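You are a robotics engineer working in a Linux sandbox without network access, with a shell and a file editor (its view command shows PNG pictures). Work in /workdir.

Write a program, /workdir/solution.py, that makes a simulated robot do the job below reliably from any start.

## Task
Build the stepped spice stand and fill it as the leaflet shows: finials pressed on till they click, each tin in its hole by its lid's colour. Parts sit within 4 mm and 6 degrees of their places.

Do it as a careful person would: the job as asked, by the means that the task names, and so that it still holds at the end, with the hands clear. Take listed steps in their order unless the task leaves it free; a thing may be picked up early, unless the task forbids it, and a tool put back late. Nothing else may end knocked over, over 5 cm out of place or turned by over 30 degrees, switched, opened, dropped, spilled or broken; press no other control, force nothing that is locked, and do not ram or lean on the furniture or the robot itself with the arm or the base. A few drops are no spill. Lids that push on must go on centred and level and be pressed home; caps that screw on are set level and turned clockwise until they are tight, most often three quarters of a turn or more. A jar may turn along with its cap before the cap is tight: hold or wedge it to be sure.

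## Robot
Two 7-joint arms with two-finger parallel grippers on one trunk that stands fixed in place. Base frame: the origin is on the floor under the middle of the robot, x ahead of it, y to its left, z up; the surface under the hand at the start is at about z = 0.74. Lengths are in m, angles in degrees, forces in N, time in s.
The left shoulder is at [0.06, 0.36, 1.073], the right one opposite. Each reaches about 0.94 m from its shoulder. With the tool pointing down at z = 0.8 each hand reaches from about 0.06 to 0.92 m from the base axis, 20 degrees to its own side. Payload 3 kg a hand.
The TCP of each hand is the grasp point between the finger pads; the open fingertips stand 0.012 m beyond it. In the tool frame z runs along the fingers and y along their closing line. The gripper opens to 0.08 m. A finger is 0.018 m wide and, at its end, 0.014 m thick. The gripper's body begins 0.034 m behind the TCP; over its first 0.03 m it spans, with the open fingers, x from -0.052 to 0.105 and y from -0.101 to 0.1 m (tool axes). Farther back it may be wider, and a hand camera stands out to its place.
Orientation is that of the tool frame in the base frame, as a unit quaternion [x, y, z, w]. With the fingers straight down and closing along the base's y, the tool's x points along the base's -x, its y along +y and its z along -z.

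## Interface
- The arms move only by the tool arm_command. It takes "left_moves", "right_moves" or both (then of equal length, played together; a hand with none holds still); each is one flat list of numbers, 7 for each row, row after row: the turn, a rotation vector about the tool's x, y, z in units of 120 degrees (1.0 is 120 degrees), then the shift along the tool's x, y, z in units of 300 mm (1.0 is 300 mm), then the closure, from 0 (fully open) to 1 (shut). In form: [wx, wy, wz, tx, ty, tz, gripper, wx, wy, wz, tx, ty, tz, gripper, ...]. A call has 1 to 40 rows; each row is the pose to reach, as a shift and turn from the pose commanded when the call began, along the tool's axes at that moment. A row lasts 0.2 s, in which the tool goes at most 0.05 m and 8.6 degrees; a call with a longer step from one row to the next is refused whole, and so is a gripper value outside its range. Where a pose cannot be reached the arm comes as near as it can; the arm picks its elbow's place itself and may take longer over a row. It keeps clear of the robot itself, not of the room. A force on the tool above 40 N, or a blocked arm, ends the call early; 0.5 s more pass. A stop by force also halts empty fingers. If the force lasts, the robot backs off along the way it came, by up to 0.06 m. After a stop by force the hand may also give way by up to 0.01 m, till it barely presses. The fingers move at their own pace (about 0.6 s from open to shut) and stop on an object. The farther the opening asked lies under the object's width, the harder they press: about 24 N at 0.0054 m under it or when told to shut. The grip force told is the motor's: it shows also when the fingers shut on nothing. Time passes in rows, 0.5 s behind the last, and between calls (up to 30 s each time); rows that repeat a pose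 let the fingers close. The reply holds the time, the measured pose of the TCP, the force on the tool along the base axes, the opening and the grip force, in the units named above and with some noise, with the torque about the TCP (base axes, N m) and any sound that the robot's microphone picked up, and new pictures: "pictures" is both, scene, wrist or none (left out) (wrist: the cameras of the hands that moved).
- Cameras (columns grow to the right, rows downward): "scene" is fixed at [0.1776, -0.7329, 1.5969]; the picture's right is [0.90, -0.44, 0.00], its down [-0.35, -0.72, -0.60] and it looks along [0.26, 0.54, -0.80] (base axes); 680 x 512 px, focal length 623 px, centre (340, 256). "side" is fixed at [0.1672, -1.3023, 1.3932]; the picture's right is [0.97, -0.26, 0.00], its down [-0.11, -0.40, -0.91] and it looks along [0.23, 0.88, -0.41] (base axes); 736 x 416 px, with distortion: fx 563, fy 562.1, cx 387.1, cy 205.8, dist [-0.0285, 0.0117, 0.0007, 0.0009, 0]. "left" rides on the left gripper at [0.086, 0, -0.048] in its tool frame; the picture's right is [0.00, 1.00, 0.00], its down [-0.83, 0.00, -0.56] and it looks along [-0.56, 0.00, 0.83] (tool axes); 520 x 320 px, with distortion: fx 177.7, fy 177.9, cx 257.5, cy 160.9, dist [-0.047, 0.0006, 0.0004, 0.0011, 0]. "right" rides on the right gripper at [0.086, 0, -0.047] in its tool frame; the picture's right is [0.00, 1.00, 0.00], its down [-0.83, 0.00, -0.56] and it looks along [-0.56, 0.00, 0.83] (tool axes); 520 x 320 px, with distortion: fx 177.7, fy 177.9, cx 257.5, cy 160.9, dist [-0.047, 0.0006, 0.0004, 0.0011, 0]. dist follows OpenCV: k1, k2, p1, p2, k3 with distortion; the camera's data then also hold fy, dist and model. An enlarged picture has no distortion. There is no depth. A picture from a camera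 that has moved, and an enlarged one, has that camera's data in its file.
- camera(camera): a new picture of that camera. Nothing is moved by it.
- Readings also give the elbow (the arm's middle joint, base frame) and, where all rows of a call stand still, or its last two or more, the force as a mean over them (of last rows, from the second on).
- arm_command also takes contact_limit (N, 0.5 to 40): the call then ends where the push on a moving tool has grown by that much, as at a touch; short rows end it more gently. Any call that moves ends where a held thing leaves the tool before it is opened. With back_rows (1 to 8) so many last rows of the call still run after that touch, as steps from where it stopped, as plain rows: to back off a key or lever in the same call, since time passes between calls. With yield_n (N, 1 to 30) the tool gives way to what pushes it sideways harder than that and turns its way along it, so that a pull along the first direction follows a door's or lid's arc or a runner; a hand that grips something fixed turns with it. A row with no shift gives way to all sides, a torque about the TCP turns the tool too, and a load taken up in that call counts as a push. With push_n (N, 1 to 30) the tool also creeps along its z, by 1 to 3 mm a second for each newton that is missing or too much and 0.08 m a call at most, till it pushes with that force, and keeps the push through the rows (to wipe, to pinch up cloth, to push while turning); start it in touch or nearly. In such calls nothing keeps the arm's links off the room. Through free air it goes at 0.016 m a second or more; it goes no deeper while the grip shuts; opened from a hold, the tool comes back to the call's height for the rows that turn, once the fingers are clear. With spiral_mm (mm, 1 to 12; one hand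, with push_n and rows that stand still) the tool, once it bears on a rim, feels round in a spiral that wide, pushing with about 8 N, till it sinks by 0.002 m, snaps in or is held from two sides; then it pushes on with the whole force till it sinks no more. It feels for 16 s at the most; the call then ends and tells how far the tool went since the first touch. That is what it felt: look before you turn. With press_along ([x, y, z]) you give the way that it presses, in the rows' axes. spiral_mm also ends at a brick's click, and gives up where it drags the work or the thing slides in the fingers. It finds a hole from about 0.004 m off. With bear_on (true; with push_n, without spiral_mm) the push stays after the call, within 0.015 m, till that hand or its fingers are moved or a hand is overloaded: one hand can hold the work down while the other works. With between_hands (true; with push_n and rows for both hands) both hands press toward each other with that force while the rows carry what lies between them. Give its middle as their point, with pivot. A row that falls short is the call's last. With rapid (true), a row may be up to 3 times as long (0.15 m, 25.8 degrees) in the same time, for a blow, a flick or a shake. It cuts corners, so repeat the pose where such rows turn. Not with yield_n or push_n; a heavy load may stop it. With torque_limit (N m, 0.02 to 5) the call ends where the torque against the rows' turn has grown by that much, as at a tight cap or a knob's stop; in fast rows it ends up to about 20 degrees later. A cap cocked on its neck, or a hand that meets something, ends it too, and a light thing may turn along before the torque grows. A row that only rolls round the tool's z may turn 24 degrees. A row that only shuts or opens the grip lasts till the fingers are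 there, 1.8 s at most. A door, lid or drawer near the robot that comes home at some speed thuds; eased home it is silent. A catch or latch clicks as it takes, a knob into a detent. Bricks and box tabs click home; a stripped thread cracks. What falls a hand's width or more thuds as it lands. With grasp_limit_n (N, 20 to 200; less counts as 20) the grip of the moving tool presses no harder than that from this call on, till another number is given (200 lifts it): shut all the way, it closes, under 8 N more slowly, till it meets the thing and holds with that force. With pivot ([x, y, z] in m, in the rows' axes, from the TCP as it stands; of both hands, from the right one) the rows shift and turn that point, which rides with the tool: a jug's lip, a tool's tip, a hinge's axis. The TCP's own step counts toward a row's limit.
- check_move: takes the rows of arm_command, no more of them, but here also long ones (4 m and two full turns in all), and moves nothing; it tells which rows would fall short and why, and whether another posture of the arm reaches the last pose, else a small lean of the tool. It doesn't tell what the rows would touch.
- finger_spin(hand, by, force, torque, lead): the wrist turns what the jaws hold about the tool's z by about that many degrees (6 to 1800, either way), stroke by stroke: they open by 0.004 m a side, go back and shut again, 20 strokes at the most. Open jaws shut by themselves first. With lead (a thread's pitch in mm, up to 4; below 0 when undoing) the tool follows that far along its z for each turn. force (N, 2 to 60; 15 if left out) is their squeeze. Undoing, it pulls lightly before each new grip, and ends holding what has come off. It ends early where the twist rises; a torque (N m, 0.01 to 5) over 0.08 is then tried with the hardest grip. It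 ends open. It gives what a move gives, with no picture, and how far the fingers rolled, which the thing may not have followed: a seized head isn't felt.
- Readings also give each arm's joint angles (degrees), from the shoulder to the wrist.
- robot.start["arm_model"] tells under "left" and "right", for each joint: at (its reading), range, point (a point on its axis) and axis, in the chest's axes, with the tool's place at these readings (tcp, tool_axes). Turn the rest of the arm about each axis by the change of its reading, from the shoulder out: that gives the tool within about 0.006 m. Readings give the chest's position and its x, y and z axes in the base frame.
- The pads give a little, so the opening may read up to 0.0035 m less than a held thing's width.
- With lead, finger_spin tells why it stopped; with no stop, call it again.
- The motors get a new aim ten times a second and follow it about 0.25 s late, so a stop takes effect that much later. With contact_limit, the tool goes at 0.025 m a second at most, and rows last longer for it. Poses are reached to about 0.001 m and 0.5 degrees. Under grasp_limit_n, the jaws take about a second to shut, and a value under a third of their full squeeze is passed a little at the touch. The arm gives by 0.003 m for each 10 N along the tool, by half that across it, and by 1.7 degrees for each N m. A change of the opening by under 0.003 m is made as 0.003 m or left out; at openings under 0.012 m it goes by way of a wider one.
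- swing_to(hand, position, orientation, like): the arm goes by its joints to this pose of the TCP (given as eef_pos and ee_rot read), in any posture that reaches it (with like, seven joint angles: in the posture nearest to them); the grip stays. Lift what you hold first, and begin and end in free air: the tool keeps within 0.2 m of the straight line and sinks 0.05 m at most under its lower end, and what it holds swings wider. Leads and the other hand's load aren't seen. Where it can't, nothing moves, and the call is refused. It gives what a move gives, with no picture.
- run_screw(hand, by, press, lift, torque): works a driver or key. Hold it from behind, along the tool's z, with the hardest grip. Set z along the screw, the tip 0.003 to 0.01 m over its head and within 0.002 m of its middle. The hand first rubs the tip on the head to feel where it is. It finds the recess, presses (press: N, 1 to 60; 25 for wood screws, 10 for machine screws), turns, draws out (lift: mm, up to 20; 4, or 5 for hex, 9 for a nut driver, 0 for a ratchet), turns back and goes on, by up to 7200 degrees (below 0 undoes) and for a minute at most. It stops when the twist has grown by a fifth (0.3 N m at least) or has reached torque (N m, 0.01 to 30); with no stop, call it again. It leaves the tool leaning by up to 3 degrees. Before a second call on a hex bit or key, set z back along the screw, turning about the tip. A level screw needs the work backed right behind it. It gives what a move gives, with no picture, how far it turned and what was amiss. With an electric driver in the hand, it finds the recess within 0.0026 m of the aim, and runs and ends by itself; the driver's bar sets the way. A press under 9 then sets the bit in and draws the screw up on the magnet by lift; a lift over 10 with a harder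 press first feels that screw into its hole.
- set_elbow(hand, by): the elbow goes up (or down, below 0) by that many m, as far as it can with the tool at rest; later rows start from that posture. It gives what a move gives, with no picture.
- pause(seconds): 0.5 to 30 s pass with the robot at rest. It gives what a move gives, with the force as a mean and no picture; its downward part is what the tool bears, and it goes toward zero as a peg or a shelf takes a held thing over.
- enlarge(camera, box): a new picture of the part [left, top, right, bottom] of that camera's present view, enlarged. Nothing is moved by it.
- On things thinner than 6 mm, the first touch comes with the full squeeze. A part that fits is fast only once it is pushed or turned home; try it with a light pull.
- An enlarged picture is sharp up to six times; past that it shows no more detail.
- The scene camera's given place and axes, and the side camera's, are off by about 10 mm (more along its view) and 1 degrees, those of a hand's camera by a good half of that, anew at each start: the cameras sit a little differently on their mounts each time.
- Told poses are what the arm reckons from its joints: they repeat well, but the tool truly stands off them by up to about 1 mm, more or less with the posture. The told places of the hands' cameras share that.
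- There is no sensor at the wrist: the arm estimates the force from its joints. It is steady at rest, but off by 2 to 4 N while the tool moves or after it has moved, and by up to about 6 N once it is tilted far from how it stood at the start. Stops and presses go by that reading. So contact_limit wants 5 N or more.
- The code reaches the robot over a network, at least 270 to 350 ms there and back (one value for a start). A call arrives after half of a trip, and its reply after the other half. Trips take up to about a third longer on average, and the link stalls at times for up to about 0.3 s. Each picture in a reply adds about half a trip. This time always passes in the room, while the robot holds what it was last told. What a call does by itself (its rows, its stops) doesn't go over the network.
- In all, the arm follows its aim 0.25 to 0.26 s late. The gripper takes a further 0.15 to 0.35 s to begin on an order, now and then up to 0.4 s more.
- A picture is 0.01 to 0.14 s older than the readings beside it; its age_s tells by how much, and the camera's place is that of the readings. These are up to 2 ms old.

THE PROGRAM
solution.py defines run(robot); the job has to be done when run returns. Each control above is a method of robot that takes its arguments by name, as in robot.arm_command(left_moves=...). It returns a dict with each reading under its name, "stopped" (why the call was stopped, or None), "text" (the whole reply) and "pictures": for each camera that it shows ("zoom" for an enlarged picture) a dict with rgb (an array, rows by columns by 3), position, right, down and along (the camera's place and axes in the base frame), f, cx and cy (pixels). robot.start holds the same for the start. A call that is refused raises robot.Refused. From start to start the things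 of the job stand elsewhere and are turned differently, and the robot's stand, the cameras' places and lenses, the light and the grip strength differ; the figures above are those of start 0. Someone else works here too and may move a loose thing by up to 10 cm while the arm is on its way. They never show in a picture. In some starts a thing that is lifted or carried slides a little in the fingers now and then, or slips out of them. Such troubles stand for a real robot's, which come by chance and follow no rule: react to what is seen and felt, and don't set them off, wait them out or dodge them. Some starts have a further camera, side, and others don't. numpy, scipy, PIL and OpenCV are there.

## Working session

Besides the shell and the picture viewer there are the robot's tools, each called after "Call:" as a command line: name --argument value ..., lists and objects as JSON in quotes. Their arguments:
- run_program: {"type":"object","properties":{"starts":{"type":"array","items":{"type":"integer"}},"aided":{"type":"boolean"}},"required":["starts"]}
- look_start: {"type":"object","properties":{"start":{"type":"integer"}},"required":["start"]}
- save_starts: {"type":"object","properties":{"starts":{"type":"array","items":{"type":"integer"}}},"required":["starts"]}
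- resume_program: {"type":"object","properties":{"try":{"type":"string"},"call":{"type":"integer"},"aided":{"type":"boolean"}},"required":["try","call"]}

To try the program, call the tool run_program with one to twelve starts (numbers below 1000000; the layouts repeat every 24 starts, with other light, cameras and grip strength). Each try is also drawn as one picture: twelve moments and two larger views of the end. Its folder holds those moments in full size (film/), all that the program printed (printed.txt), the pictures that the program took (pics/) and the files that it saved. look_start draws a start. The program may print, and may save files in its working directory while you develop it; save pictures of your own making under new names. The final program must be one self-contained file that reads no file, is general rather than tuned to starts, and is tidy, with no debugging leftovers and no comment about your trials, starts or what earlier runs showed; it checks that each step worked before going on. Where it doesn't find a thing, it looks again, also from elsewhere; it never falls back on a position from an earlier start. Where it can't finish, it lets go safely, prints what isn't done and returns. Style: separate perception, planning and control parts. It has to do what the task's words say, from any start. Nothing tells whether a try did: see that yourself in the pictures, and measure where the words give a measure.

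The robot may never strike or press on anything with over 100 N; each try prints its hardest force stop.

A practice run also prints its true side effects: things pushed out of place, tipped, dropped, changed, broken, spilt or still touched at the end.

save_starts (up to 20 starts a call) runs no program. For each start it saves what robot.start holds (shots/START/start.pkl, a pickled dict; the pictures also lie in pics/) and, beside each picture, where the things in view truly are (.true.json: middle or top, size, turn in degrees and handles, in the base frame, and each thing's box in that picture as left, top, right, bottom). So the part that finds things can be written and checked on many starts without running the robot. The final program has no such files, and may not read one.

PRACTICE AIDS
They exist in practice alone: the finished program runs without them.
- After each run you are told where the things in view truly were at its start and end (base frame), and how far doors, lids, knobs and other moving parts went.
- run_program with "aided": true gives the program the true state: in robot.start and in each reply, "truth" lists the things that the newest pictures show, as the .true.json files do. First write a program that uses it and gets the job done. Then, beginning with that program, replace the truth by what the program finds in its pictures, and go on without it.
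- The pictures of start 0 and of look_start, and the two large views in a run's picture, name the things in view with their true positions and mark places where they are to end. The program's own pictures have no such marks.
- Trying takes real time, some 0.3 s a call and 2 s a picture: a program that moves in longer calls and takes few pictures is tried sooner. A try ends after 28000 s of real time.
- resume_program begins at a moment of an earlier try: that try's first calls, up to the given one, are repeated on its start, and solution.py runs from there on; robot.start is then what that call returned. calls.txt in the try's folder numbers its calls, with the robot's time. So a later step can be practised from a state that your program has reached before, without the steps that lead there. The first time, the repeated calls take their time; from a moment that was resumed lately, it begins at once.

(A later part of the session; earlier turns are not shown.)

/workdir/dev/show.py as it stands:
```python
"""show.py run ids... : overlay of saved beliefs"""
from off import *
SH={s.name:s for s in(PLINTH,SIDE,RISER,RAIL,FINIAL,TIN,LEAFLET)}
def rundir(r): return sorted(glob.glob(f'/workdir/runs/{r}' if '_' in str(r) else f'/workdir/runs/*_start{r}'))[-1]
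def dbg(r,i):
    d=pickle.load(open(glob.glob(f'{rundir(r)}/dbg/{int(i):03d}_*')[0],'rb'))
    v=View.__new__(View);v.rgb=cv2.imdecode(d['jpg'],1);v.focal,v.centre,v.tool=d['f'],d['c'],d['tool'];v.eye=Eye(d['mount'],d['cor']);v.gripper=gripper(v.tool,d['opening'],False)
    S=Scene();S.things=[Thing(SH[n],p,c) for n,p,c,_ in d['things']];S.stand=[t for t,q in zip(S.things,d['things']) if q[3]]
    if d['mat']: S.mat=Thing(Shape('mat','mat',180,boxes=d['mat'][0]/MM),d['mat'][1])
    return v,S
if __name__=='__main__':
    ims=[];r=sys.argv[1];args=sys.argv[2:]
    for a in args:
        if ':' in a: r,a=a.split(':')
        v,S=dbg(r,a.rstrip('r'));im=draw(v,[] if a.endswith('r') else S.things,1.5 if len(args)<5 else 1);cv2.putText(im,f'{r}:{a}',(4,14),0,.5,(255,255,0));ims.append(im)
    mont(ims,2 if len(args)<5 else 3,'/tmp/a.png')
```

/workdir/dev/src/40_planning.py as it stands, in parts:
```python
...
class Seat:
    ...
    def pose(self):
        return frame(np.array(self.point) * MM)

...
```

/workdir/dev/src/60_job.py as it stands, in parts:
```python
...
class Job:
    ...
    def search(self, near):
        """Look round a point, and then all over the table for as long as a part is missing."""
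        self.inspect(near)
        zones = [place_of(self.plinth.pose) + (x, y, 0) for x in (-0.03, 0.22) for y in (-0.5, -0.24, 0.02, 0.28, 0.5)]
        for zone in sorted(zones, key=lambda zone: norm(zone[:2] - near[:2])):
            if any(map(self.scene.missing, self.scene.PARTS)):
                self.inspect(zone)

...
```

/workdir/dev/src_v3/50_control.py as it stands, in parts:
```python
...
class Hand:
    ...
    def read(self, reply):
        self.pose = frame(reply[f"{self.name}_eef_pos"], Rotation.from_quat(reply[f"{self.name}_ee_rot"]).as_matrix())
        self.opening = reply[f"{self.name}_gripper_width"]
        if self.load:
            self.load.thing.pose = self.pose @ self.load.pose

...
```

Call:
run_program --starts '[0,1,2,3,4,6,7,8,9,10]'

```text
start 0: the program ran to its end; ended at 3094 s after 1649 calls; force stops 0; side effects: none; picture: runs/034_start0/film.png
truly, at the start (base frame, m): rack plinth middle [0.407, -0.065, 0.769], turned -92.0 degrees; stepped side middle [0.392, -0.265, 0.799], turned -92.0 degrees; stepped side middle [0.391, -0.315, 0.799], turned -92.0 degrees; riser block middle [0.448, -0.472, 0.768], turned -71.0 degrees; holed rail middle [0.54, -0.069, 0.756], turned -92.0 degrees; holed rail middle [0.643, -0.068, 0.756], turned -99.0 degrees; basil tin middle [0.564, 0.144, 0.792], turned -107.0 degrees; caraway tin middle [0.43, 0.214, 0.792], turned -90.0 degrees; chilli tin middle [0.499, 0.225, 0.792], turned -1.0 degrees; fennel tin middle [0.663, 0.122, 0.792], turned -6.0 degrees; juniper tin middle [0.362, 0.216, 0.792], turned -90.0 degrees; mace tin middle [0.496, 0.146, 0.792], turned -73.0 degrees; mustard tin middle [0.651, 0.238, 0.792], turned -158.0 degrees; nigella tin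 middle [0.33, 0.156, 0.792], turned -135.0 degrees; sesame tin middle [0.566, 0.211, 0.792], turned -73.0 degrees; sumac tin middle [0.388, 0.147, 0.792], turned 82.0 degrees
truly, at the end (base frame, m): rack plinth middle [0.408, -0.065, 0.769], turned -92.0 degrees; stepped side middle [0.412, 0.072, 0.807], turned -92.0 degrees; stepped side middle [0.403, -0.202, 0.807], turned -92.0 degrees; riser block middle [0.439, -0.065, 0.789], turned -92.0 degrees; holed rail middle [0.377, -0.064, 0.806], turned 88.0 degrees; holed rail middle [0.439, -0.066, 0.841], turned -92.0 degrees; basil tin middle [0.442, 0.036, 0.847], turned -138.0 degrees; caraway tin middle [0.074, 0.201, 0.064], turned 92.0 degrees; chilli tin middle [0.439, -0.065, 0.847], turned -33.0 degrees; fennel tin middle [0.437, -0.117, 0.847], turned -99.0 degrees; juniper tin middle [0.436, -0.167, 0.847], turned -120.0 degrees; mace tin middle [0.381, 0.037, 0.812], turned -18.0 degrees; mustard tin middle [0.379, -0.014, 0.812], turned -160.0 degrees; nigella tin middle [0.378, -0.065, 0.812], turned 148.0 degrees; sesame tin middle [0.377, -0.116, 0.812], turned -134.0 degrees; sumac tin middle [0.363, -0.178, 0.839], turned 26.0 degrees
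back rail: the holed rail slipped out of the fingers
green tin: the green tin slipped out of the fingers
brown tin: the brown tin slipped out of the fingers
teal tin: the teal tin slipped out of the fingers
orange tin: the orange tin slipped out of the fingers
purple tin: the purple tin slipped out of the fingers
green tin: not seen in its hole
red tin: not seen in its hole
teal tin: not seen in its hole
blue tin: not seen in its hole
orange tin: not seen in its hole
yellow tin: not seen in its hole
black tin: not seen in its hole
white tin: not seen in its hole
white tin: the white tin isn't where it was
white tin: the right arm fell short
not done: green tin, brown tin, red tin, teal tin, blue tin, orange tin, yellow tin, black tin, white tin, purple tin
seated 9 t 3094.0 cpu 660

start 1: the program ran to its end; ended at 293 s after 146 calls; force stops 0; side effects: none; picture: runs/034_start1/film.png
truly, at the start (base frame, m): rack plinth middle [0.456, -0.049, 0.769], turned -91.0 degrees; stepped side middle [0.442, -0.249, 0.799], turned -91.0 degrees; stepped side middle [0.441, -0.299, 0.799], turned -91.0 degrees; riser block middle [0.503, -0.449, 0.768], turned -152.0 degrees; holed rail middle [0.589, -0.052, 0.756], turned -91.0 degrees; holed rail middle [0.675, -0.054, 0.756], turned -91.0 degrees; basil tin middle [0.611, 0.161, 0.792], turned -106.0 degrees; caraway tin middle [0.454, 0.247, 0.792], turned -56.0 degrees; chilli tin middle [0.533, 0.255, 0.792], turned -87.0 degrees; fennel tin middle [0.703, 0.15, 0.792], turned 94.0 degrees; juniper tin middle [0.371, 0.261, 0.792], turned -168.0 degrees; mace tin middle [0.537, 0.19, 0.792], turned -21.0 degrees; mustard tin middle [0.7, 0.26, 0.792], turned 25.0 degrees; nigella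 tin middle [0.413, 0.15, 0.792], turned 90.0 degrees; sesame tin middle [0.613, 0.254, 0.792], turned 132.0 degrees; sumac tin middle [0.475, 0.164, 0.792], turned -106.0 degrees
truly, at the end (base frame, m): rack plinth middle [0.456, -0.049, 0.769], turned -91.0 degrees; stepped side middle [0.453, -0.186, 0.807], turned -91.0 degrees; stepped side middle [0.458, 0.088, 0.807], turned -91.0 degrees; riser block middle [0.402, -0.1, 0.789], turned -148.0 degrees; holed rail middle [0.589, -0.052, 0.756], turned -91.0 degrees; holed rail middle [0.675, -0.054, 0.756], turned -91.0 degrees; basil tin middle [0.611, 0.161, 0.792], turned -106.0 degrees; caraway tin middle [0.454, 0.247, 0.792], turned -56.0 degrees; chilli tin middle [0.533, 0.255, 0.792], turned -87.0 degrees; fennel tin middle [0.703, 0.15, 0.792], turned 94.0 degrees; juniper tin middle [0.371, 0.261, 0.792], turned -168.0 degrees; mace tin middle [0.537, 0.19, 0.792], turned -21.0 degrees; mustard tin middle [0.7, 0.26, 0.792], turned 25.0 degrees; nigella tin middle [0.413, 0.15, 0.792], turned 90.0 degrees; sesame tin middle [0.613, 0.254, 0.792], turned 132.0 degrees; sumac tin middle [0.475, 0.164, 0.792], turned -106.0 degrees
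left side: the stepped side slipped out of the fingers
riser: the riser block slipped out of the fingers
riser: no way to take the riser block
riser: no way to take the riser block
riser: no way to take the riser block
riser: no way to take the riser block
riser: no way to take the riser block
riser: no way to take the riser block
riser: no way to take the riser block
not done: riser, front rail, back rail, front left finial, front right finial, back left finial, back right finial, green tin, brown tin, red tin, teal tin, blue tin, orange tin, yellow tin, black tin, white tin, purple tin
seated 2 t 292.7 cpu 78

start 2: the program ran to its end; ended at 2383 s after 1110 calls; force stops 0; side effects: none; picture: runs/034_start2/film.png
truly, at the start (base frame, m): rack plinth middle [0.361, -0.088, 0.769], turned -87.0 degrees; stepped side middle [0.36, -0.288, 0.799], turned -87.0 degrees; stepped side middle [0.363, -0.338, 0.799], turned -87.0 degrees; riser block middle [0.399, -0.49, 0.767], turned 155.0 degrees; holed rail middle [0.494, -0.082, 0.756], turned -87.0 degrees; holed rail middle [0.58, -0.078, 0.756], turned -87.0 degrees; basil tin middle [0.501, 0.119, 0.792], turned -143.0 degrees; caraway tin middle [0.342, 0.292, 0.758], turned -179.0 degrees; chilli tin middle [0.432, 0.195, 0.792], turned -68.0 degrees; fennel tin middle [0.58, 0.108, 0.792], turned -153.0 degrees; juniper tin middle [0.268, 0.209, 0.792], turned 87.0 degrees; mace tin middle [0.435, 0.129, 0.792], turned -68.0 degrees; mustard tin middle [0.561, 0.232, 0.792], turned 1.0 degrees; nigella tin middle [0.299, 0.122, 0.792], turned -85.0 degrees; sesame tin middle [0.499, 0.199, 0.792], turned -68.0 degrees; sumac tin middle [0.358, 0.134, 0.792], turned -98.0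 degrees
truly, at the end (base frame, m): rack plinth middle [0.361, -0.087, 0.769], turned -87.0 degrees; stepped side middle [0.354, 0.05, 0.807], turned -87.0 degrees; stepped side middle [0.366, -0.224, 0.807], turned -87.0 degrees; riser block middle [0.392, -0.086, 0.789], turned -88.0 degrees; holed rail middle [0.392, -0.085, 0.841], turned 93.0 degrees; holed rail middle [0.328, -0.088, 0.807], turned -87.0 degrees; basil tin middle [0.388, 0.016, 0.847], turned 84.0 degrees; caraway tin middle [0.39, -0.035, 0.847], turned -112.0 degrees; chilli tin middle [0.392, -0.085, 0.847], turned -129.0 degrees; fennel tin middle [0.395, -0.136, 0.847], turned 178.0 degrees; juniper tin middle [0.397, -0.186, 0.847], turned 30.0 degrees; mace tin middle [0.325, 0.014, 0.812], turned -156.0 degrees; mustard tin middle [0.327, -0.038, 0.812], turned -78.0 degrees; nigella tin middle [0.327, -0.089, 0.815], turned 173.0 degrees; sesame tin middle [0.33, -0.14, 0.814], turned -136.0 degrees; sumac tin middle [0.353, -0.094, 0.86], turned 4.0 degrees
riser: the riser block slipped out of the fingers
front rail: the holed rail slipped out of the fingers
back rail: the holed rail slipped out of the fingers
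green tin: the green tin slipped out of the fingers
black tin: the black tin slipped out of the fingers
white tin: the white tin slipped out of the fingers
purple tin: the purple tin slipped out of the fingers
purple tin: no way to bring the purple tin to its place
purple tin: no way to bring the purple tin to its place
purple tin: no way to bring the purple tin to its place
purple tin: no way to bring the purple tin to its place
purple tin: no way to bring the purple tin to its place
purple tin: no way to bring the purple tin to its place
purple tin: no way to bring the purple tin to its place
purple tin: no way to bring the purple tin to its place
green tin: not seen in its hole
brown tin: not seen in its hole
red tin: not seen in its hole
teal tin: not seen in its hole
blue tin: not seen in its hole
orange tin: not seen in its hole
yellow tin: not seen in its hole
black tin: not seen in its hole
white tin: not seen in its hole
not done: green tin, brown tin, red tin, teal tin, blue tin, orange tin, yellow tin, black tin, white tin, purple tin
seated 9 t 2383.0 cpu 494

start 3: the program ran to its end; ended at 773 s after 428 calls; force stops 0; side effects: none; picture: runs/034_start3/film.png
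truly, at the start (base frame, m): rack plinth middle [0.408, -0.043, 0.769], turned -90.0 degrees; stepped side middle [0.399, -0.243, 0.799], turned -90.0 degrees; stepped side middle [0.4, -0.293, 0.799], turned -90.0 degrees; riser block middle [0.57, -0.391, 0.769], turned -6.0 degrees; holed rail middle [0.541, -0.042, 0.756], turned -90.0 degrees; holed rail middle [0.627, -0.041, 0.756], turned -90.0 degrees; basil tin middle [0.564, 0.154, 0.792], turned -136.0 degrees; caraway tin middle [0.421, 0.237, 0.792], turned -88.0 degrees; chilli tin middle [0.49, 0.341, 0.758], turned -178.0 degrees; fennel tin middle [0.625, 0.172, 0.792], turned -105.0 degrees; juniper tin middle [0.327, 0.291, 0.78], turned 39.0 degrees; mace tin middle [0.489, 0.171, 0.792], turned -71.0 degrees; mustard tin middle [0.625, 0.239, 0.792], turned -105.0 degrees; nigella tin middle [0.332, 0.21, 0.792], turned -160.0 degrees; sesame tin middle [0.557, 0.239, 0.792], turned -71.0 degrees; sumac tin middle [0.403, 0.167, 0.792], turned -139.0 degrees
truly, at the end (base frame, m): rack plinth middle [0.41, -0.043, 0.769], turned -90.0 degrees; stepped side middle [0.409, 0.093, 0.807], turned -90.0 degrees; stepped side middle [0.411, -0.181, 0.807], turned -90.0 degrees; riser block middle [0.441, -0.044, 0.789], turned 90.0 degrees; holed rail middle [0.38, -0.044, 0.806], turned 90.0 degrees; holed rail middle [0.442, -0.044, 0.841], turned 90.0 degrees; basil tin middle [0.441, 0.057, 0.847], turned -90.0 degrees; caraway tin middle [0.442, 0.007, 0.847], turned -102.0 degrees; chilli tin middle [0.443, -0.043, 0.847], turned -66.0 degrees; fennel tin middle [0.442, -0.095, 0.847], turned -149.0 degrees; juniper tin middle [0.442, -0.146, 0.847], turned -6.0 degrees; mace tin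 middle [0.379, 0.058, 0.812], turned -25.0 degrees; mustard tin middle [0.38, 0.008, 0.812], turned -36.0 degrees; nigella tin middle [0.381, -0.043, 0.812], turned 141.0 degrees; sesame tin middle [0.381, -0.094, 0.812], turned -145.0 degrees; sumac tin middle [0.381, -0.145, 0.812], turned 161.0 degrees
left side: the stepped side isn't where it was
left side: the stepped side slipped out of the fingers
right side: the stepped side slipped out of the fingers
back rail: the holed rail slipped out of the fingers
red tin: the red tin slipped out of the fingers
yellow tin: the yellow tin slipped out of the fingers
the stand is built and filled
seated 19 t 772.9 cpu 72

start 4: the program ran to its end; ended at 238 s after 134 calls; force stops 0; side effects: none; picture: runs/034_start4/film.png
truly, at the start (base frame, m): rack plinth middle [0.452, 0.024, 0.769], turned -90.0 degrees; stepped side middle [0.443, -0.176, 0.799], turned -90.0 degrees; stepped side middle [0.443, -0.226, 0.799], turned -90.0 degrees; riser block middle [0.497, -0.379, 0.768], turned -88.0 degrees; holed rail middle [0.585, 0.025, 0.756], turned -90.0 degrees; holed rail middle [0.701, 0.0, 0.756], turned 100.0 degrees; basil tin middle [0.601, 0.238, 0.792], turned -105.0 degrees; caraway tin middle [0.465, 0.304, 0.792], turned -88.0 degrees; chilli tin middle [0.533, 0.305, 0.792], turned -71.0 degrees; fennel tin middle [0.669, 0.239, 0.792], turned -105.0 degrees; juniper tin middle [0.386, 0.323, 0.792], turned -179.0 degrees; mace tin middle [0.533, 0.238, 0.792], turned -71.0 degrees; mustard tin middle [0.702, 0.321, 0.792], turned 163.0 degrees; nigella tin middle [0.38, 0.266, 0.792], turned -13.0 degrees; sesame tin middle [0.601, 0.305, 0.792], turned -71.0 degrees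; sumac tin middle [0.465, 0.237, 0.792], turned -105.0 degrees
truly, at the end (base frame, m): rack plinth middle [0.452, 0.024, 0.769], turned -90.0 degrees; stepped side middle [0.453, -0.113, 0.807], turned -90.0 degrees; stepped side middle [0.451, 0.161, 0.807], turned -90.0 degrees; riser block middle [0.56, -0.056, 0.786], turned -57.0 degrees; holed rail middle [0.585, 0.025, 0.756], turned -90.0 degrees; holed rail middle [0.701, 0.0, 0.756], turned 100.0 degrees; basil tin middle [0.601, 0.238, 0.792], turned -105.0 degrees; caraway tin middle [0.465, 0.304, 0.792], turned -88.0 degrees; chilli tin middle [0.533, 0.305, 0.792], turned -71.0 degrees; fennel tin middle [0.669, 0.239, 0.792], turned -105.0 degrees; juniper tin middle [0.386, 0.323, 0.792], turned -179.0 degrees; mace tin middle [0.533, 0.238, 0.792], turned -71.0 degrees; mustard tin middle [0.702, 0.321, 0.792], turned 163.0 degrees; nigella tin middle [0.38, 0.266, 0.792], turned -13.0 degrees; sesame tin middle [0.601, 0.305, 0.792], turned -71.0 degrees; sumac tin middle [0.465, 0.237, 0.792], turned -105.0 degrees
right side: the stepped side slipped out of the fingers
riser: the riser block slipped out of the fingers
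riser: no way to take the riser block
riser: no way to take the riser block
riser: no way to take the riser block
riser: no way to take the riser block
riser: no way to take the riser block
riser: no way to take the riser block
riser: no way to take the riser block
not done: riser, front rail, back rail, front left finial, front right finial, back left finial, back right finial, green tin, brown tin, red tin, teal tin, blue tin, orange tin, yellow tin, black tin, white tin, purple tin
seated 2 t 238.0 cpu 40

start 6: the program ran to its end; ended at 763 s after 355 calls; force stops 0; side effects: none; picture: runs/034_start6/film.png
truly, at the start (base frame, m): rack plinth middle [0.354, -0.156, 0.769], turned -91.0 degrees; stepped side middle [0.34, -0.356, 0.799], turned -91.0 degrees; stepped side middle [0.339, -0.406, 0.799], turned -91.0 degrees; riser block middle [0.524, -0.519, 0.769], turned 5.0 degrees; holed rail middle [0.487, -0.158, 0.756], turned -91.0 degrees; holed rail middle [0.573, -0.16, 0.756], turned -91.0 degrees; basil tin middle [0.509, 0.054, 0.792], turned -106.0 degrees; caraway tin middle [0.369, 0.144, 0.792], turned 152.0 degrees; chilli tin middle [0.432, 0.151, 0.792], turned -81.0 degrees; fennel tin middle [0.583, 0.09, 0.792], turned 170.0 degrees; juniper tin middle [0.271, 0.155, 0.792], turned 110.0 degrees; mace tin middle [0.441, 0.056, 0.792], turned -72.0 degrees; mustard tin middle [0.615, 0.207, 0.758], turned 1.0 degrees; nigella tin middle [0.305, 0.058, 0.792], turned -89.0 degrees; sesame tin middle [0.538, 0.152, 0.792], turned -26.0 degrees; sumac tin middle [0.382, 0.059, 0.792], turned 107.0 degrees
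truly, at the end (base frame, m): rack plinth middle [0.354, -0.156, 0.769], turned -91.0 degrees; stepped side middle [0.352, -0.293, 0.807], turned -91.0 degrees; stepped side middle [0.357, -0.018, 0.807], turned -91.0 degrees; riser block middle [0.467, -0.343, 0.785], turned 21.0 degrees; holed rail middle [0.487, -0.156, 0.756], turned -91.0 degrees; holed rail middle [0.574, -0.159, 0.756], turned -91.0 degrees; basil tin middle [0.509, 0.054, 0.792], turned -106.0 degrees; caraway tin middle [0.369, 0.144, 0.792], turned 152.0 degrees; chilli tin middle [0.432, 0.151, 0.792], turned -81.0 degrees; fennel tin middle [0.583, 0.09, 0.792], turned 170.0 degrees; juniper tin middle [0.271, 0.155, 0.792], turned 110.0 degrees; mace tin middle [0.441, 0.056, 0.792], turned -72.0 degrees; mustard tin middle [0.615, 0.207, 0.758], turned 1.0 degrees; nigella tin middle [0.305, 0.058, 0.792], turned -89.0 degrees; sesame tin middle [0.538, 0.152, 0.792], turned -26.0 degrees; sumac tin middle [0.382, 0.059, 0.792], turned 107.0 degrees
riser: the riser block slipped out of the fingers
riser: the fingers missed the riser block
riser: the riser block isn't where it was
riser: the riser block isn't where it was
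riser: the riser block isn't where it was
riser: the riser block isn't where it was
riser: the riser block isn't where it was
riser: the riser block isn't where it was
not done: riser, front rail, back rail, front left finial, front right finial, back left finial, back right finial, green tin, brown tin, red tin, teal tin, blue tin, orange tin, yellow tin, black tin, white tin, purple tin
seated 2 t 763.0 cpu 216

start 7: the program ran to its end; ended at 261 s after 146 calls; force stops 0; side effects: none; picture: runs/034_start7/film.png
truly, at the start (base frame, m): rack plinth middle [0.421, -0.104, 0.769], turned -87.0 degrees; stepped side middle [0.423, -0.304, 0.799], turned -87.0 degrees; stepped side middle [0.426, -0.354, 0.799], turned -87.0 degrees; riser block middle [0.539, -0.481, 0.769], turned -31.0 degrees; holed rail middle [0.554, -0.096, 0.756], turned -87.0 degrees; holed rail middle [0.64, -0.091, 0.756], turned -87.0 degrees; basil tin middle [0.596, 0.092, 0.792], turned 178.0 degrees; caraway tin middle [0.428, 0.2, 0.792], turned -12.0 degrees; chilli tin middle [0.488, 0.181, 0.792], turned -68.0 degrees; fennel tin middle [0.65, 0.104, 0.792], turned -80.0 degrees; juniper tin middle [0.32, 0.273, 0.758], turned -177.0 degrees; mace tin middle [0.492, 0.114, 0.792], turned -68.0 degrees; mustard tin middle [0.654, 0.175, 0.792], turned 148.0 degrees; nigella tin middle [0.356, 0.106, 0.792], turned -85.0 degrees; sesame tin middle [0.554, 0.214, 0.792], turned 168.0 degrees; sumac tin middle [0.424, 0.11, 0.792], turned -102.0 degrees
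truly, at the end (base frame, m): rack plinth middle [0.422, -0.104, 0.769], turned -87.0 degrees; stepped side middle [0.414, 0.032, 0.807], turned -87.0 degrees; stepped side middle [0.429, -0.241, 0.807], turned -87.0 degrees; riser block middle [0.5, -0.315, 0.769], turned 6.0 degrees; holed rail middle [0.554, -0.096, 0.756], turned -87.0 degrees; holed rail middle [0.64, -0.091, 0.756], turned -87.0 degrees; basil tin middle [0.596, 0.092, 0.792], turned 178.0 degrees; caraway tin middle [0.428, 0.2, 0.792], turned -12.0 degrees; chilli tin middle [0.488, 0.181, 0.792], turned -68.0 degrees; fennel tin middle [0.65, 0.104, 0.792], turned -80.0 degrees; juniper tin middle [0.32, 0.273, 0.758], turned -177.0 degrees; mace tin middle [0.492, 0.114, 0.792], turned -68.0 degrees; mustard tin middle [0.654, 0.175, 0.792], turned 148.0 degrees; nigella tin middle [0.356, 0.106, 0.792], turned -85.0 degrees; sesame tin middle [0.554, 0.214, 0.792], turned 168.0 degrees; sumac tin middle [0.424, 0.11, 0.792], turned -102.0 degrees
right side: the stepped side slipped out of the fingers
riser: the riser block slipped out of the fingers
riser: no way to take the riser block
riser: no way to take the riser block
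riser: no way to take the riser block
riser: no way to take the riser block
riser: no way to take the riser block
riser: no way to take the riser block
riser: no way to take the riser block
not done: riser, front rail, back rail, front left finial, front right finial, back left finial, back right finial, green tin, brown tin, red tin, teal tin, blue tin, orange tin, yellow tin, black tin, white tin, purple tin
seated 2 t 261.0 cpu 49

start 8: the program ran to its end; ended at 931 s after 495 calls; force stops 0; side effects: none; picture: runs/034_start8/film.png
truly, at the start (base frame, m): rack plinth middle [0.426, -0.09, 0.769], turned -88.0 degrees; stepped side middle [0.421, -0.291, 0.799], turned -88.0 degrees; stepped side middle [0.423, -0.341, 0.799], turned -88.0 degrees; riser block middle [0.506, -0.495, 0.767], turned -24.0 degrees; holed rail middle [0.559, -0.087, 0.756], turned -88.0 degrees; holed rail middle [0.645, -0.084, 0.756], turned -88.0 degrees; basil tin middle [0.57, 0.127, 0.792], turned -103.0 degrees; caraway tin middle [0.433, 0.19, 0.792], turned -86.0 degrees; chilli tin middle [0.489, 0.212, 0.792], turned -33.0 degrees; fennel tin middle [0.638, 0.129, 0.792], turned -103.0 degrees; juniper tin middle [0.35, 0.222, 0.792], turned -159.0 degrees; mace tin middle [0.502, 0.125, 0.792], turned -69.0 degrees; mustard tin middle [0.637, 0.196, 0.792], turned -103.0 degrees; nigella tin middle [0.367, 0.121, 0.792], turned -86.0 degrees; sesame tin middle [0.579, 0.214, 0.792], turned -82.0 degrees; sumac tin middle [0.435, 0.123, 0.792], turned -103.0 degrees
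truly, at the end (base frame, m): rack plinth middle [0.426, -0.091, 0.769], turned -88.0 degrees; stepped side middle [0.431, -0.228, 0.807], turned -88.0 degrees; stepped side middle [0.423, 0.046, 0.807], turned -88.0 degrees; riser block middle [0.458, -0.09, 0.789], turned 92.0 degrees; holed rail middle [0.459, -0.091, 0.841], turned 92.0 degrees; holed rail middle [0.396, -0.092, 0.806], turned -88.0 degrees; basil tin middle [0.456, 0.013, 0.847], turned -147.0 degrees; caraway tin middle [0.458, -0.038, 0.847], turned -144.0 degrees; chilli tin middle [0.459, -0.089, 0.847], turned -76.0 degrees; fennel tin middle [0.46, -0.143, 0.847], turned 162.0 degrees; juniper tin middle [0.462, -0.193, 0.847], turned 158.0 degrees; mace tin middle [0.393, 0.01, 0.812], turned 22.0 degrees; mustard tin middle [0.394, -0.04, 0.812], turned -34.0 degrees; nigella tin middle [0.397, -0.092, 0.812], turned -145.0 degrees; sesame tin middle [0.398, -0.142, 0.812], turned -149.0 degrees; sumac tin middle [0.399, -0.194, 0.812], turned -131.0 degrees
left side: the stepped side slipped out of the fingers
right side: the stepped side slipped out of the fingers
back rail: the holed rail slipped out of the fingers
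green tin: the green tin slipped out of the fingers
red tin: the red tin slipped out of the fingers
teal tin: the teal tin slipped out of the fingers
orange tin: the orange tin slipped out of the fingers
yellow tin: the yellow tin slipped out of the fingers
white tin: the white tin slipped out of the fingers
purple tin: the purple tin slipped out of the fingers
the stand is built and filled
seated 19 t 930.9 cpu 135

start 9: the program ran to its end; ended at 1214 s after 656 calls; force stops 0; side effects: sr mace on the floor; picture: runs/034_start9/film.png
truly, at the start (base frame, m): rack plinth middle [0.433, -0.044, 0.769], turned -91.0 degrees; stepped side middle [0.42, -0.244, 0.799], turned -91.0 degrees; stepped side middle [0.419, -0.294, 0.799], turned -91.0 degrees; riser block middle [0.433, -0.451, 0.764], turned 180.0 degrees; holed rail middle [0.566, -0.046, 0.756], turned -91.0 degrees; holed rail middle [0.652, -0.048, 0.756], turned -91.0 degrees; basil tin middle [0.588, 0.166, 0.792], turned -106.0 degrees; caraway tin middle [0.453, 0.236, 0.792], turned -89.0 degrees; chilli tin middle [0.521, 0.234, 0.792], turned -72.0 degrees; fennel tin middle [0.656, 0.165, 0.792], turned -106.0 degrees; juniper tin middle [0.368, 0.253, 0.792], turned -6.0 degrees; mace tin middle [0.52, 0.167, 0.792], turned -72.0 degrees; mustard tin middle [0.683, 0.232, 0.792], turned 153.0 degrees; nigella tin middle [0.384, 0.17, 0.792], turned -89.0 degrees; sesame tin middle [0.589, 0.233, 0.792], turned -72.0 degrees; sumac tin middle [0.452, 0.169, 0.792], turned -106.0 degrees
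truly, at the end (base frame, m): rack plinth middle [0.435, -0.044, 0.769], turned -91.0 degrees; stepped side middle [0.438, 0.093, 0.807], turned -91.0 degrees; stepped side middle [0.433, -0.181, 0.807], turned -91.0 degrees; riser block middle [0.466, -0.044, 0.789], turned -91.0 degrees; holed rail middle [0.405, -0.043, 0.806], turned 89.0 degrees; holed rail middle [0.467, -0.045, 0.841], turned -91.0 degrees; basil tin middle [0.47, 0.057, 0.847], turned -137.0 degrees; caraway tin middle [0.469, 0.006, 0.847], turned -135.0 degrees; chilli tin middle [0.468, -0.045, 0.847], turned -118.0 degrees; fennel tin middle [0.466, -0.096, 0.847], turned -137.0 degrees; juniper tin middle [0.465, -0.146, 0.847], turned -37.0 degrees; mace tin middle [0.329, 0.096, 0.018], turned -90.0 degrees; mustard tin middle [0.406, 0.007, 0.812], turned -177.0 degrees; nigella tin middle [0.405, -0.044, 0.812], turned -150.0 degrees; sesame tin middle [0.404, -0.093, 0.812], turned -149.0 degrees; sumac tin middle [0.404, -0.145, 0.812], turned 179.0 degrees
right side: the stepped side slipped out of the fingers
riser: the riser block isn't where it was
riser: the riser block slipped out of the fingers
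orange tin: the orange tin slipped out of the fingers
black tin: the black tin slipped out of the fingers
not done: orange tin
seated 18 t 1214.2 cpu 214

start 10: the program ran to its end; ended at 1209 s after 649 calls; force stops 0; side effects: sr sumac on the floor; picture: runs/034_start10/film.png
truly, at the start (base frame, m): rack plinth middle [0.542, -0.116, 0.769], turned -91.0 degrees; stepped side middle [0.53, -0.316, 0.799], turned -91.0 degrees; stepped side middle [0.529, -0.366, 0.799], turned -91.0 degrees; riser block middle [0.724, -0.479, 0.769], turned 9.0 degrees; holed rail middle [0.675, -0.118, 0.756], turned -91.0 degrees; holed rail middle [0.761, -0.119, 0.756], turned -91.0 degrees; basil tin middle [0.696, 0.095, 0.792], turned -106.0 degrees; caraway tin middle [0.561, 0.163, 0.792], turned -89.0 degrees; chilli tin middle [0.629, 0.163, 0.792], turned -72.0 degrees; fennel tin middle [0.764, 0.094, 0.792], turned -106.0 degrees; juniper tin middle [0.481, 0.185, 0.792], turned -126.0 degrees; mace tin middle [0.628, 0.096, 0.792], turned -72.0 degrees; mustard tin middle [0.789, 0.182, 0.792], turned 53.0 degrees; nigella tin middle [0.492, 0.097, 0.792], turned -89.0 degrees; sesame tin middle [0.697, 0.162, 0.792], turned -72.0 degrees; sumac tin middle [0.56, 0.096, 0.792], turned -106.0 degrees
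truly, at the end (base frame, m): rack plinth middle [0.541, -0.116, 0.769], turned -91.0 degrees; stepped side middle [0.543, 0.021, 0.807], turned -91.0 degrees; stepped side middle [0.54, -0.253, 0.807], turned -91.0 degrees; riser block middle [0.572, -0.116, 0.789], turned 90.0 degrees; holed rail middle [0.573, -0.116, 0.841], turned 89.0 degrees; holed rail middle [0.511, -0.116, 0.806], turned -91.0 degrees; basil tin middle [0.573, -0.014, 0.847], turned -137.0 degrees; caraway tin middle [0.574, -0.065, 0.847], turned -135.0 degrees; chilli tin middle [0.574, -0.117, 0.847], turned -117.0 degrees; fennel tin middle [0.572, -0.167, 0.847], turned -136.0 degrees; juniper tin middle [0.571, -0.219, 0.847], turned -157.0 degrees; mace tin middle [0.512, -0.014, 0.812], turned -12.0 degrees; mustard tin middle [0.512, -0.064, 0.812], turned 69.0 degrees; nigella tin middle [0.511, -0.116, 0.812], turned -179.0 degrees; sesame tin middle [0.509, -0.166, 0.812], turned -147.0 degrees; sumac tin middle [0.363, 0.211, 0.018], turned 41.0 degrees
left side: the stepped side slipped out of the fingers
right side: the stepped side slipped out of the fingers
front rail: the holed rail slipped out of the fingers
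front rail: the holed rail slipped out of the fingers
back rail: the holed rail slipped out of the fingers
black tin: the black tin slipped out of the fingers
purple tin: the purple tin slipped out of the fingers
not done: purple tin
seated 18 t 1208.8 cpu 204
```

```bash
cd /workdir/dev; for s in 1 4 6 7; do echo == $s; W=220 ./tr 034_start$s | grep -A4 "DROP riser"; done; for s in 0 2; do echo == $s;  W=220 ./tr 034_start$s | grep -A5 "DROP purple";  W=220 ./tr 034_start$s | grep -B1 CHECK; done
```

```text
== 1
 225.3 c102 DROP riser 12 17 over plinth [32.14 -32.92 147.43]
 227.4 c103 TROUBLE bring the riser block slipped out of the fingers
 235.7 c109 INSPECT [0.49 -0.08] gone [] new [('riser block', [400.0, -100.0, 790.0], 1)] missing {} #37
 235.7 c109 TROUBLE bring no way to take the riser block
 245.6 c115 INSPECT [0.4 -0.1] gone [] new [] missing {} #41
== 4
 170.5 c90 DROP riser 11 17 over plinth [32.79 -67.11 147.92]
 172.5 c91 TROUBLE bring the riser block slipped out of the fingers
 180.6 c97 INSPECT [0.48 -0.04] gone [] new [('riser block', [559.0, -56.0, 786.0], 7)] missing {} #36
 180.6 c97 TROUBLE bring no way to take the riser block
 190.4 c103 INSPECT [0.56 -0.06] gone [] new [] missing {} #40
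== 6
 154.4 c76 DROP riser 9 17 over plinth [77.54 -120.73 151.09]
 156.6 c77 TROUBLE bring the riser block slipped out of the fingers
 164.5 c83 INSPECT [0.43 -0.28] gone ['finial', 'finial'] new [('riser block', [569.0, -184.0, 784.0], 13)] missing {'finial': 2} #31
 186.5 c89 INSPECT [0.32 -0.4] gone [] new [] missing {'finial': 2} #34
 197.7 c95 INSPECT [0.32 -0.14] gone [] new [] missing {'finial': 2} #37
== 7
 172.3 c90 DROP riser 9 21 over plinth [74.03 -187.77 149.52]
 174.1 c91 TROUBLE bring the riser block slipped out of the fingers
 180.9 c97 INSPECT [0.5 -0.29] gone ['finial', 'finial'] new [('riser block', [501.0, -314.0, 770.0], 0), ('finial', [599.0, -357.0, 764.0], 0)] missing {'finial': 1} #36
 193.7 c103 INSPECT [0.39 -0.34] gone [] new [] missing {'finial': 1} #39
 204.5 c109 INSPECT [0.64 -0.34] gone [] new [('finial', [720.0, -432.0, 749.0], 85)] missing {} #42
== 0
1194.2 c644 DROP purple tin 11 15 over plinth [-34.63 -101.42 146.9]
1196.0 c645 TROUBLE bring the purple tin slipped out of the fingers
1208.1 c652 INSPECT [0.37 -0.17] gone [] new [] missing {'tin': 2} #252
1220.5 c658 INSPECT [0.38 -0.04] gone [] new [] missing {'tin': 2} #255
1233.5 c664 INSPECT [0.38 -0.3] gone [] new [] missing {'tin': 2} #258
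1245.6 c670 INSPECT [0.63 -0.04] gone [] new [] missing {'tin': 2} #261
1488.6 c796 INSPECT [0.41 -0.07] gone [] new [] missing {'tin': 2} #318
1488.6 c796 CHECK [] []
--
3085.1 c1648 INSPECT [0.41 -0.03] gone [] new [] missing {'tin': 10} #695
3085.1 c1648 CHECK [] []
== 2
 935.8 c486 DROP purple tin 12 18 over plinth [-25.31 -102.8 201.74]
 937.4 c487 TROUBLE bring the purple tin slipped out of the fingers
 944.3 c493 INSPECT [0.33 -0.19] gone [] new [] missing {'tin': 1} #147
 964.3 c499 INSPECT [0.33 -0.07] gone [] new [] missing {'tin': 1} #150
 985.0 c505 INSPECT [0.33 -0.33] gone [] new [] missing {'tin': 1} #153
1003.3 c511 INSPECT [0.58 -0.07] gone [] new [] missing {'tin': 1} #156
1263.8 c638 INSPECT [0.36 -0.09] gone [] new [] missing {'tin': 1} #213
1263.8 c638 CHECK [0.83 0.66 0.72 0.77 0.87 0.76 0.61 0.6 0.64] [0.3 0.9 3.9 0.8 0.4 0.8 2.1 3.3 1.2]
--
2376.1 c1109 INSPECT [0.36 -0.07] gone [] new [] missing {} #344
2376.1 c1109 CHECK [] []
```

```bash
cd /workdir/runs; python3 - <<'EOF'
import glob,re,collections
C=collections.Counter();N=0
for d in sorted(glob.glob('0[123]*_start*')):
    if not (15<=int(d[:3])<=33): continue
    try: L=open(d+'/trace.txt').read().splitlines()
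    except: continue
    if not any('SURVEY' in l for l in L) or any('DROP' in l for l in L): continue
    N+=1
    for i,l in enumerate(L):
        if 'slipped out' in l:
            j=i-1
            took=max(k for k in range(i) if 'TOOK' in L[k])
            m=re.search(r'arm . (\d+)',L[j]);r=re.search(r'stopped in row (\d+)',L[j])
            what=re.search(r'the (.*) slipped',l)[1];C[what.split()[-1]]+=1
            print(d,what,'calls since grip',sum(' arm ' in x for x in L[took:i]),'row',r and r[1],'of',m and m[1],'dt',round(float(l.split()[0])-float(L[took].split()[0]),1))
print(N,C)
EOF
```

```text
015_start1 black tin calls since grip 1 row 4 of 18 dt 1.7
015_start3 red tin calls since grip 1 row 4 of 20 dt 1.5
015_start3 teal tin calls since grip 1 row 9 of 17 dt 2.6
015_start3 purple tin calls since grip 1 row 4 of 17 dt 1.6
015_start8 stepped side calls since grip 1 row 4 of 19 dt 1.6
015_start8 stepped side calls since grip 1 row 5 of 6 dt 1.9
015_start8 teal tin calls since grip 1 row 4 of 17 dt 1.6
015_start8 orange tin calls since grip 1 row 4 of 20 dt 1.4
015_start8 purple tin calls since grip 1 row 5 of 18 dt 1.8
016_start1 holed rail calls since grip 1 row 20 of 20 dt 5.4
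016_start10 holed rail calls since grip 1 row 12 of 19 dt 3.5
016_start11 purple tin calls since grip 1 row 5 of 20 dt 2.3
016_start13 red tin calls since grip 2 row 4 of 4 dt 6.9
016_start17 brown tin calls since grip 1 row 10 of 20 dt 3.1
016_start3 holed rail calls since grip 1 row 6 of 20 dt 2.5
018_start1 white tin calls since grip 1 row 4 of 20 dt 1.6
018_start17 stepped side calls since grip 1 row 16 of 20 dt 4.1
018_start17 yellow tin calls since grip 1 row 20 of 20 dt 4.9
018_start20 white tin calls since grip 1 row 6 of 20 dt 2.0
018_start23 black tin calls since grip 1 row 6 of 14 dt 2.2
018_start4 black tin calls since grip 1 row 4 of 17 dt 1.6
021_start29 holed rail calls since grip 1 row 4 of 15 dt 2.0
021_start29 red tin calls since grip 1 row 5 of 20 dt 1.9
021_start30 purple tin calls since grip 1 row 4 of 19 dt 1.8
021_start38 orange tin calls since grip 1 row 8 of 15 dt 2.4
021_start38 yellow tin calls since grip 1 row 6 of 20 dt 2.2
031_start29 holed rail calls since grip 1 row 8 of 20 dt 2.6
031_start29 holed rail calls since grip 1 row 5 of 10 dt 2.0
031_start29 black tin calls since grip 1 row 7 of 14 dt 2.6
031_start29 white tin calls since grip 1 row 4 of 17 dt 1.8
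031_start30 riser block calls since grip 1 row 4 of 18 dt 1.8
031_start39 stepped side calls since grip 1 row 4 of 8 dt 1.8
031_start41 stepped side calls since grip 1 row 4 of 20 dt 2.0
031_start41 yellow tin calls since grip 1 row 5 of 20 dt 2.0
031_start41 yellow tin calls since grip 1 row 14 of 20 dt 3.8
031_start42 holed rail calls since grip 1 row 4 of 20 dt 2.1
031_start44 blue tin calls since grip 1 row 18 of 20 dt 4.6
031_start44 white tin calls since grip 1 row 4 of 20 dt 1.9
031_start46 holed rail calls since grip 1 row 6 of 15 dt 2.3
033_start29 stepped side calls since grip 1 row 16 of 20 dt 4.3
033_start41 riser block calls since grip 1 row 4 of 20 dt 1.7
033_start48 purple tin calls since grip 1 row 10 of 16 dt 2.8
033_start49 stepped side calls since grip 1 row 4 of 14 dt 1.7
033_start49 riser block calls since grip 1 row 4 of 18 dt 1.9
033_start50 yellow tin calls since grip 1 row 12 of 20 dt 3.2
033_start51 yellow tin calls since grip 1 row 4 of 19 dt 1.7
58 Counter({'tin': 28, 'rail': 8, 'side': 7, 'block': 3})
```

```bash
cd /workdir/dev; python3 show.py 034_start0 253 319 034_start2:214 034_start2:345; W=200 ./tr 034_start2 | sed -n '/1263.8 c638 CHECK/,$p' | grep -v "missing {'tin': 1}" | head -20
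```

```text
1263.8 c638 CHECK [0.83 0.66 0.72 0.77 0.87 0.76 0.61 0.6 0.64] [0.3 0.9 3.9 0.8 0.4 0.8 2.1 3.3 1.2]
1285.3 c644 INSPECT [0.36 -0.09] gone [] new [('purple tin', [359.0, -84.0, 863.0], 90)] missing {} #216
1322.5 c658 INSPECT [0.36 -0.08] gone [] new [] missing {} #219
1322.5 c658 ROLLED purple tin right [359.45 -84.36 892.98 -127.28 127.28 0.] [327.46 -85.23 892.98]
1357.6 c671 INSPECT [0.35 -0.09] gone [] new [] missing {} #222
1357.6 c671 ROLLED purple tin right [352.72 -85.51 888.72 -127.28 127.28 0.] [320.84 -88.21 888.72]
1393.3 c684 INSPECT [0.35 -0.09] gone [] new [] missing {} #225
1393.3 c684 ROLLED purple tin right [352.15 -85.8 888.78 -127.28 127.28 0.] [320.26 -88.47 888.78]
1430.0 c697 INSPECT [0.35 -0.09] gone [] new [] missing {} #228
1430.0 c697 ROLLED purple tin right [351.88 -85.53 888.94 -127.28 127.28 0.] [320.03 -88.63 888.94]
1430.0 c697 TROUBLE bring no way to bring the purple tin to its place
1445.8 c703 INSPECT [0.36 -0.09] gone [] new [] missing {} #232
1482.0 c716 INSPECT [0.35 -0.09] gone [] new [] missing {} #235
1482.0 c716 ROLLED purple tin right [351.78 -85.48 889.09 -127.28 127.28 0.] [319.9 -88.27 889.09]
1517.5 c729 INSPECT [0.35 -0.09] gone [] new [] missing {} #238
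1517.5 c729 ROLLED purple tin right [351.97 -85.86 888.58 -127.28 127.28 0.] [320.13 -89.07 888.58]
1553.3 c742 INSPECT [0.35 -0.09] gone [] new [] missing {} #241
1553.3 c742 ROLLED purple tin right [351.98 -86.1 888.6 -127.28 127.28 0.] [320.09 -88.71 888.6]
1587.6 c755 INSPECT [0.35 -0.09] gone [] new [] missing {} #244
1587.6 c755 ROLLED purple tin right [352.1 -86.49 888.99 -127.28 127.28 0.] [320.27 -89.75 888.99]
```

View /tmp/a.png

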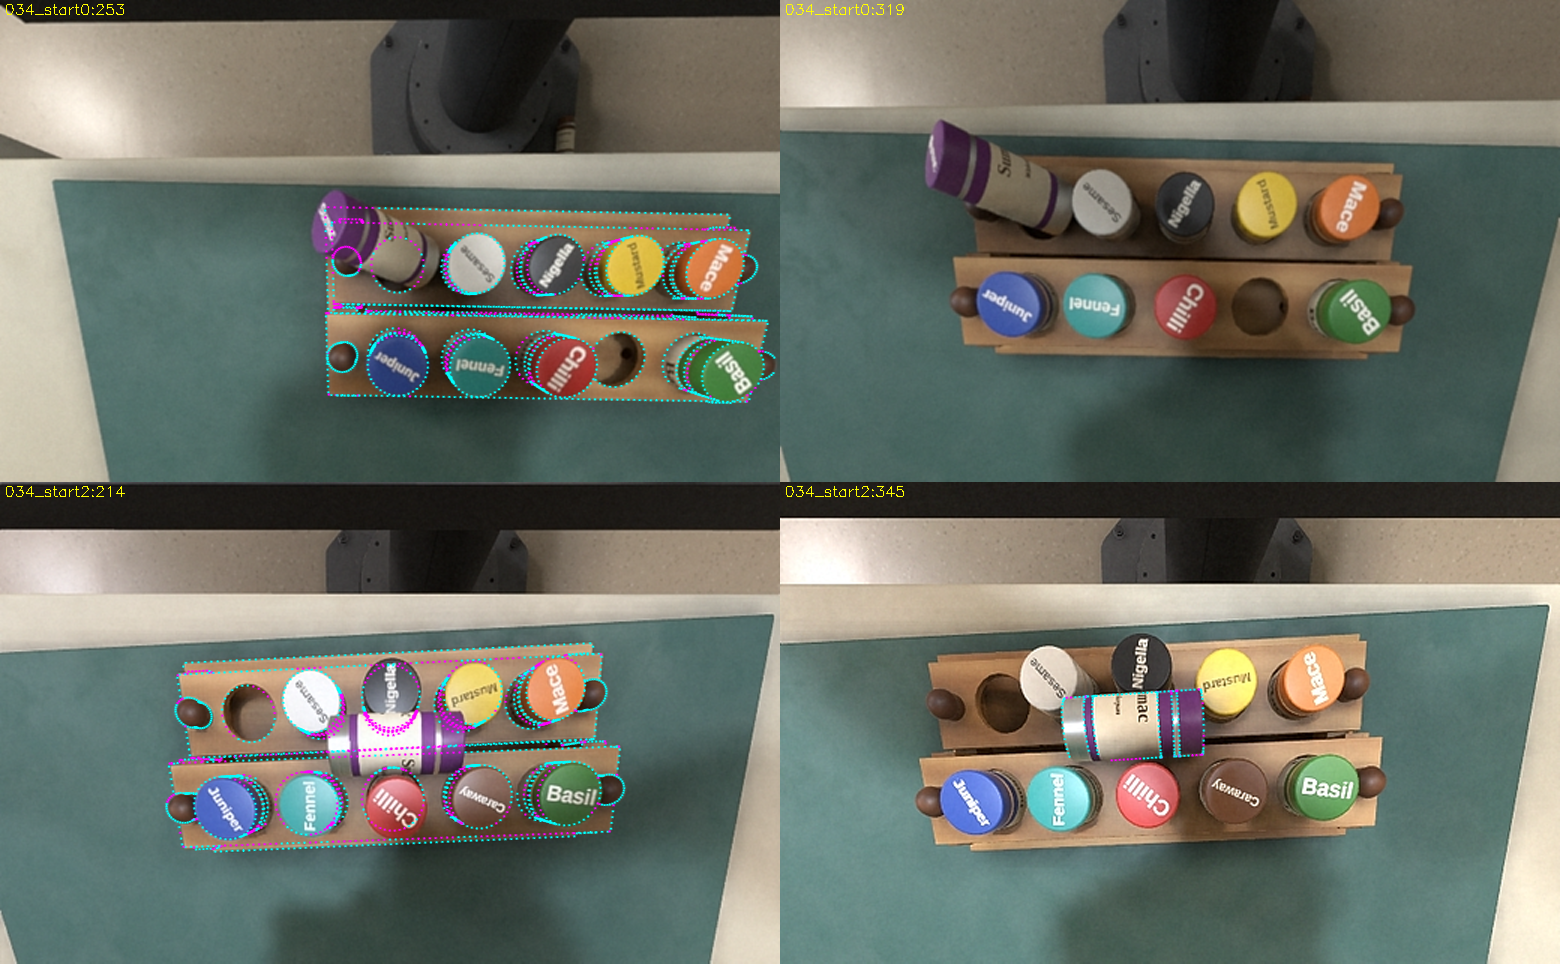

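```bash
cd /workdir/dev; python3 -c "
from show import *
for i in (253,280,300,310,319):
    v,S=dbg('034_start0',i);R=S.stand[0].pose[:3,:3];print(i,abs(R@R.T-np.eye(3)).max())
"; python3 show.py 034_start1 38 034_start4:37 034_start6:32 034_start7:43; W=200 ./tr 034_start6 | sed -n '/DROP riser/,$p' | grep -v "gone \[\] new \[\]" | head -30
```

```text
253 0.00013872109019796852
280 0.011174524129498375
300 0.1831372254124719
310 0.1831372254124719
319 0.1831372254124719
 154.4 c76 DROP riser 9 17 over plinth [77.54 -120.73 151.09]
 156.6 c77 TROUBLE bring the riser block slipped out of the fingers
 164.5 c83 INSPECT [0.43 -0.28] gone ['finial', 'finial'] new [('riser block', [569.0, -184.0, 784.0], 13)] missing {'finial': 2} #31
 212.1 c101 INSPECT [0.57 -0.4] gone [] new [('finial', [437.0, -385.0, 764.0], 0)] missing {'finial': 1} #40
 224.8 c107 INSPECT [0.57 -0.14] gone ['riser block'] new [('riser block', [567.0, -161.0, 799.0], 11)] missing {'finial': 1} #43
 300.8 c146 TAKE riser block left 2.7 [0. 0. 23.] at [566.95 -161.24 799.29] lean 11 -91 -91
 315.9 c152 TROUBLE take the fingers missed the riser block
 330.0 c160 INSPECT [0.57 -0.16] gone ['riser block'] new [('riser block', [569.0, -150.0, 796.0], 17)] missing {'finial': 1} #65
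 366.7 c172 INSPECT [0.57 -0.4] gone ['finial'] new [] missing {'finial': 2} #71
 396.1 c185 INSPECT [0.57 0.12] gone [] new [('finial', [556.0, -73.0, 769.0], 88)] missing {'finial': 1} #77
 409.8 c192 INSPECT [0.32 -0.4] gone [] new [('finial', [436.0, -385.0, 764.0], 0)] missing {} #80
 415.8 c195 TAKE riser block left 5.9 [0. 0. 23.] at [569.22 -148.69 801.14] lean 21 -91 -91
 421.4 c198 TROUBLE take the riser block isn't where it was
 435.0 c205 INSPECT [0.57 -0.15] gone ['finial'] new [('riser block', [569.0, -169.0, 796.0], 18)] missing {'finial': 1} #84
 483.0 c223 INSPECT [0.57 -0.4] gone ['finial'] new [] missing {'finial': 2} #93
 526.9 c244 INSPECT [0.32 0.12] gone [] new [('finial', [359.0, 139.0, 839.0], 91)] missing {'finial': 1} #102
 570.0 c273 TAKE riser block right 5.8 [0. 0. 23.] at [568.86 -168.86 800.47] lean 20 89 89
 576.5 c276 TROUBLE take the riser block isn't where it was
 587.4 c282 INSPECT [0.57 -0.17] gone [] new [('riser block', [574.0, -153.0, 778.0], 3)] missing {'finial': 1} #118
 666.5 c314 INSPECT [0.32 -0.4] gone [] new [('finial', [437.0, -385.0, 764.0], 0)] missing {} #133
 666.5 c316 TAKE riser block right 2.7 [0. 0. 23.] at [573.9 -149.25 778.22] lean 1 89 89
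 674.8 c319 TROUBLE take the riser block isn't where it was
 684.6 c325 INSPECT [0.57 -0.15] gone [] new [('riser block', [567.0, -164.0, 800.0], 11)] missing {} #137
 684.6 c327 TAKE riser block right 4.7 [0. 0. 23.] at [566.5 -164.05 800.27] lean 11 89 89
 699.7 c330 TROUBLE take the riser block isn't where it was
 709.7 c336 INSPECT [0.57 -0.16] gone [] new [('riser block', [569.0, -157.0, 795.0], 18)] missing {} #141
 723.8 c339 TAKE riser block left 6.1 [0. 0. 23.] at [569. -157.04 795.32] lean 18 -91 -91
 729.4 c342 TROUBLE take the riser block isn't where it was
 743.4 c349 INSPECT [0.57 -0.16] gone [] new [('riser block', [574.0, -151.0, 777.0], 2)] missing {} #145
 743.4 c351 TAKE riser block right 4.2 [0. 0. 23.] at [573.69 -151.02 776.99] lean 2 89 89
```

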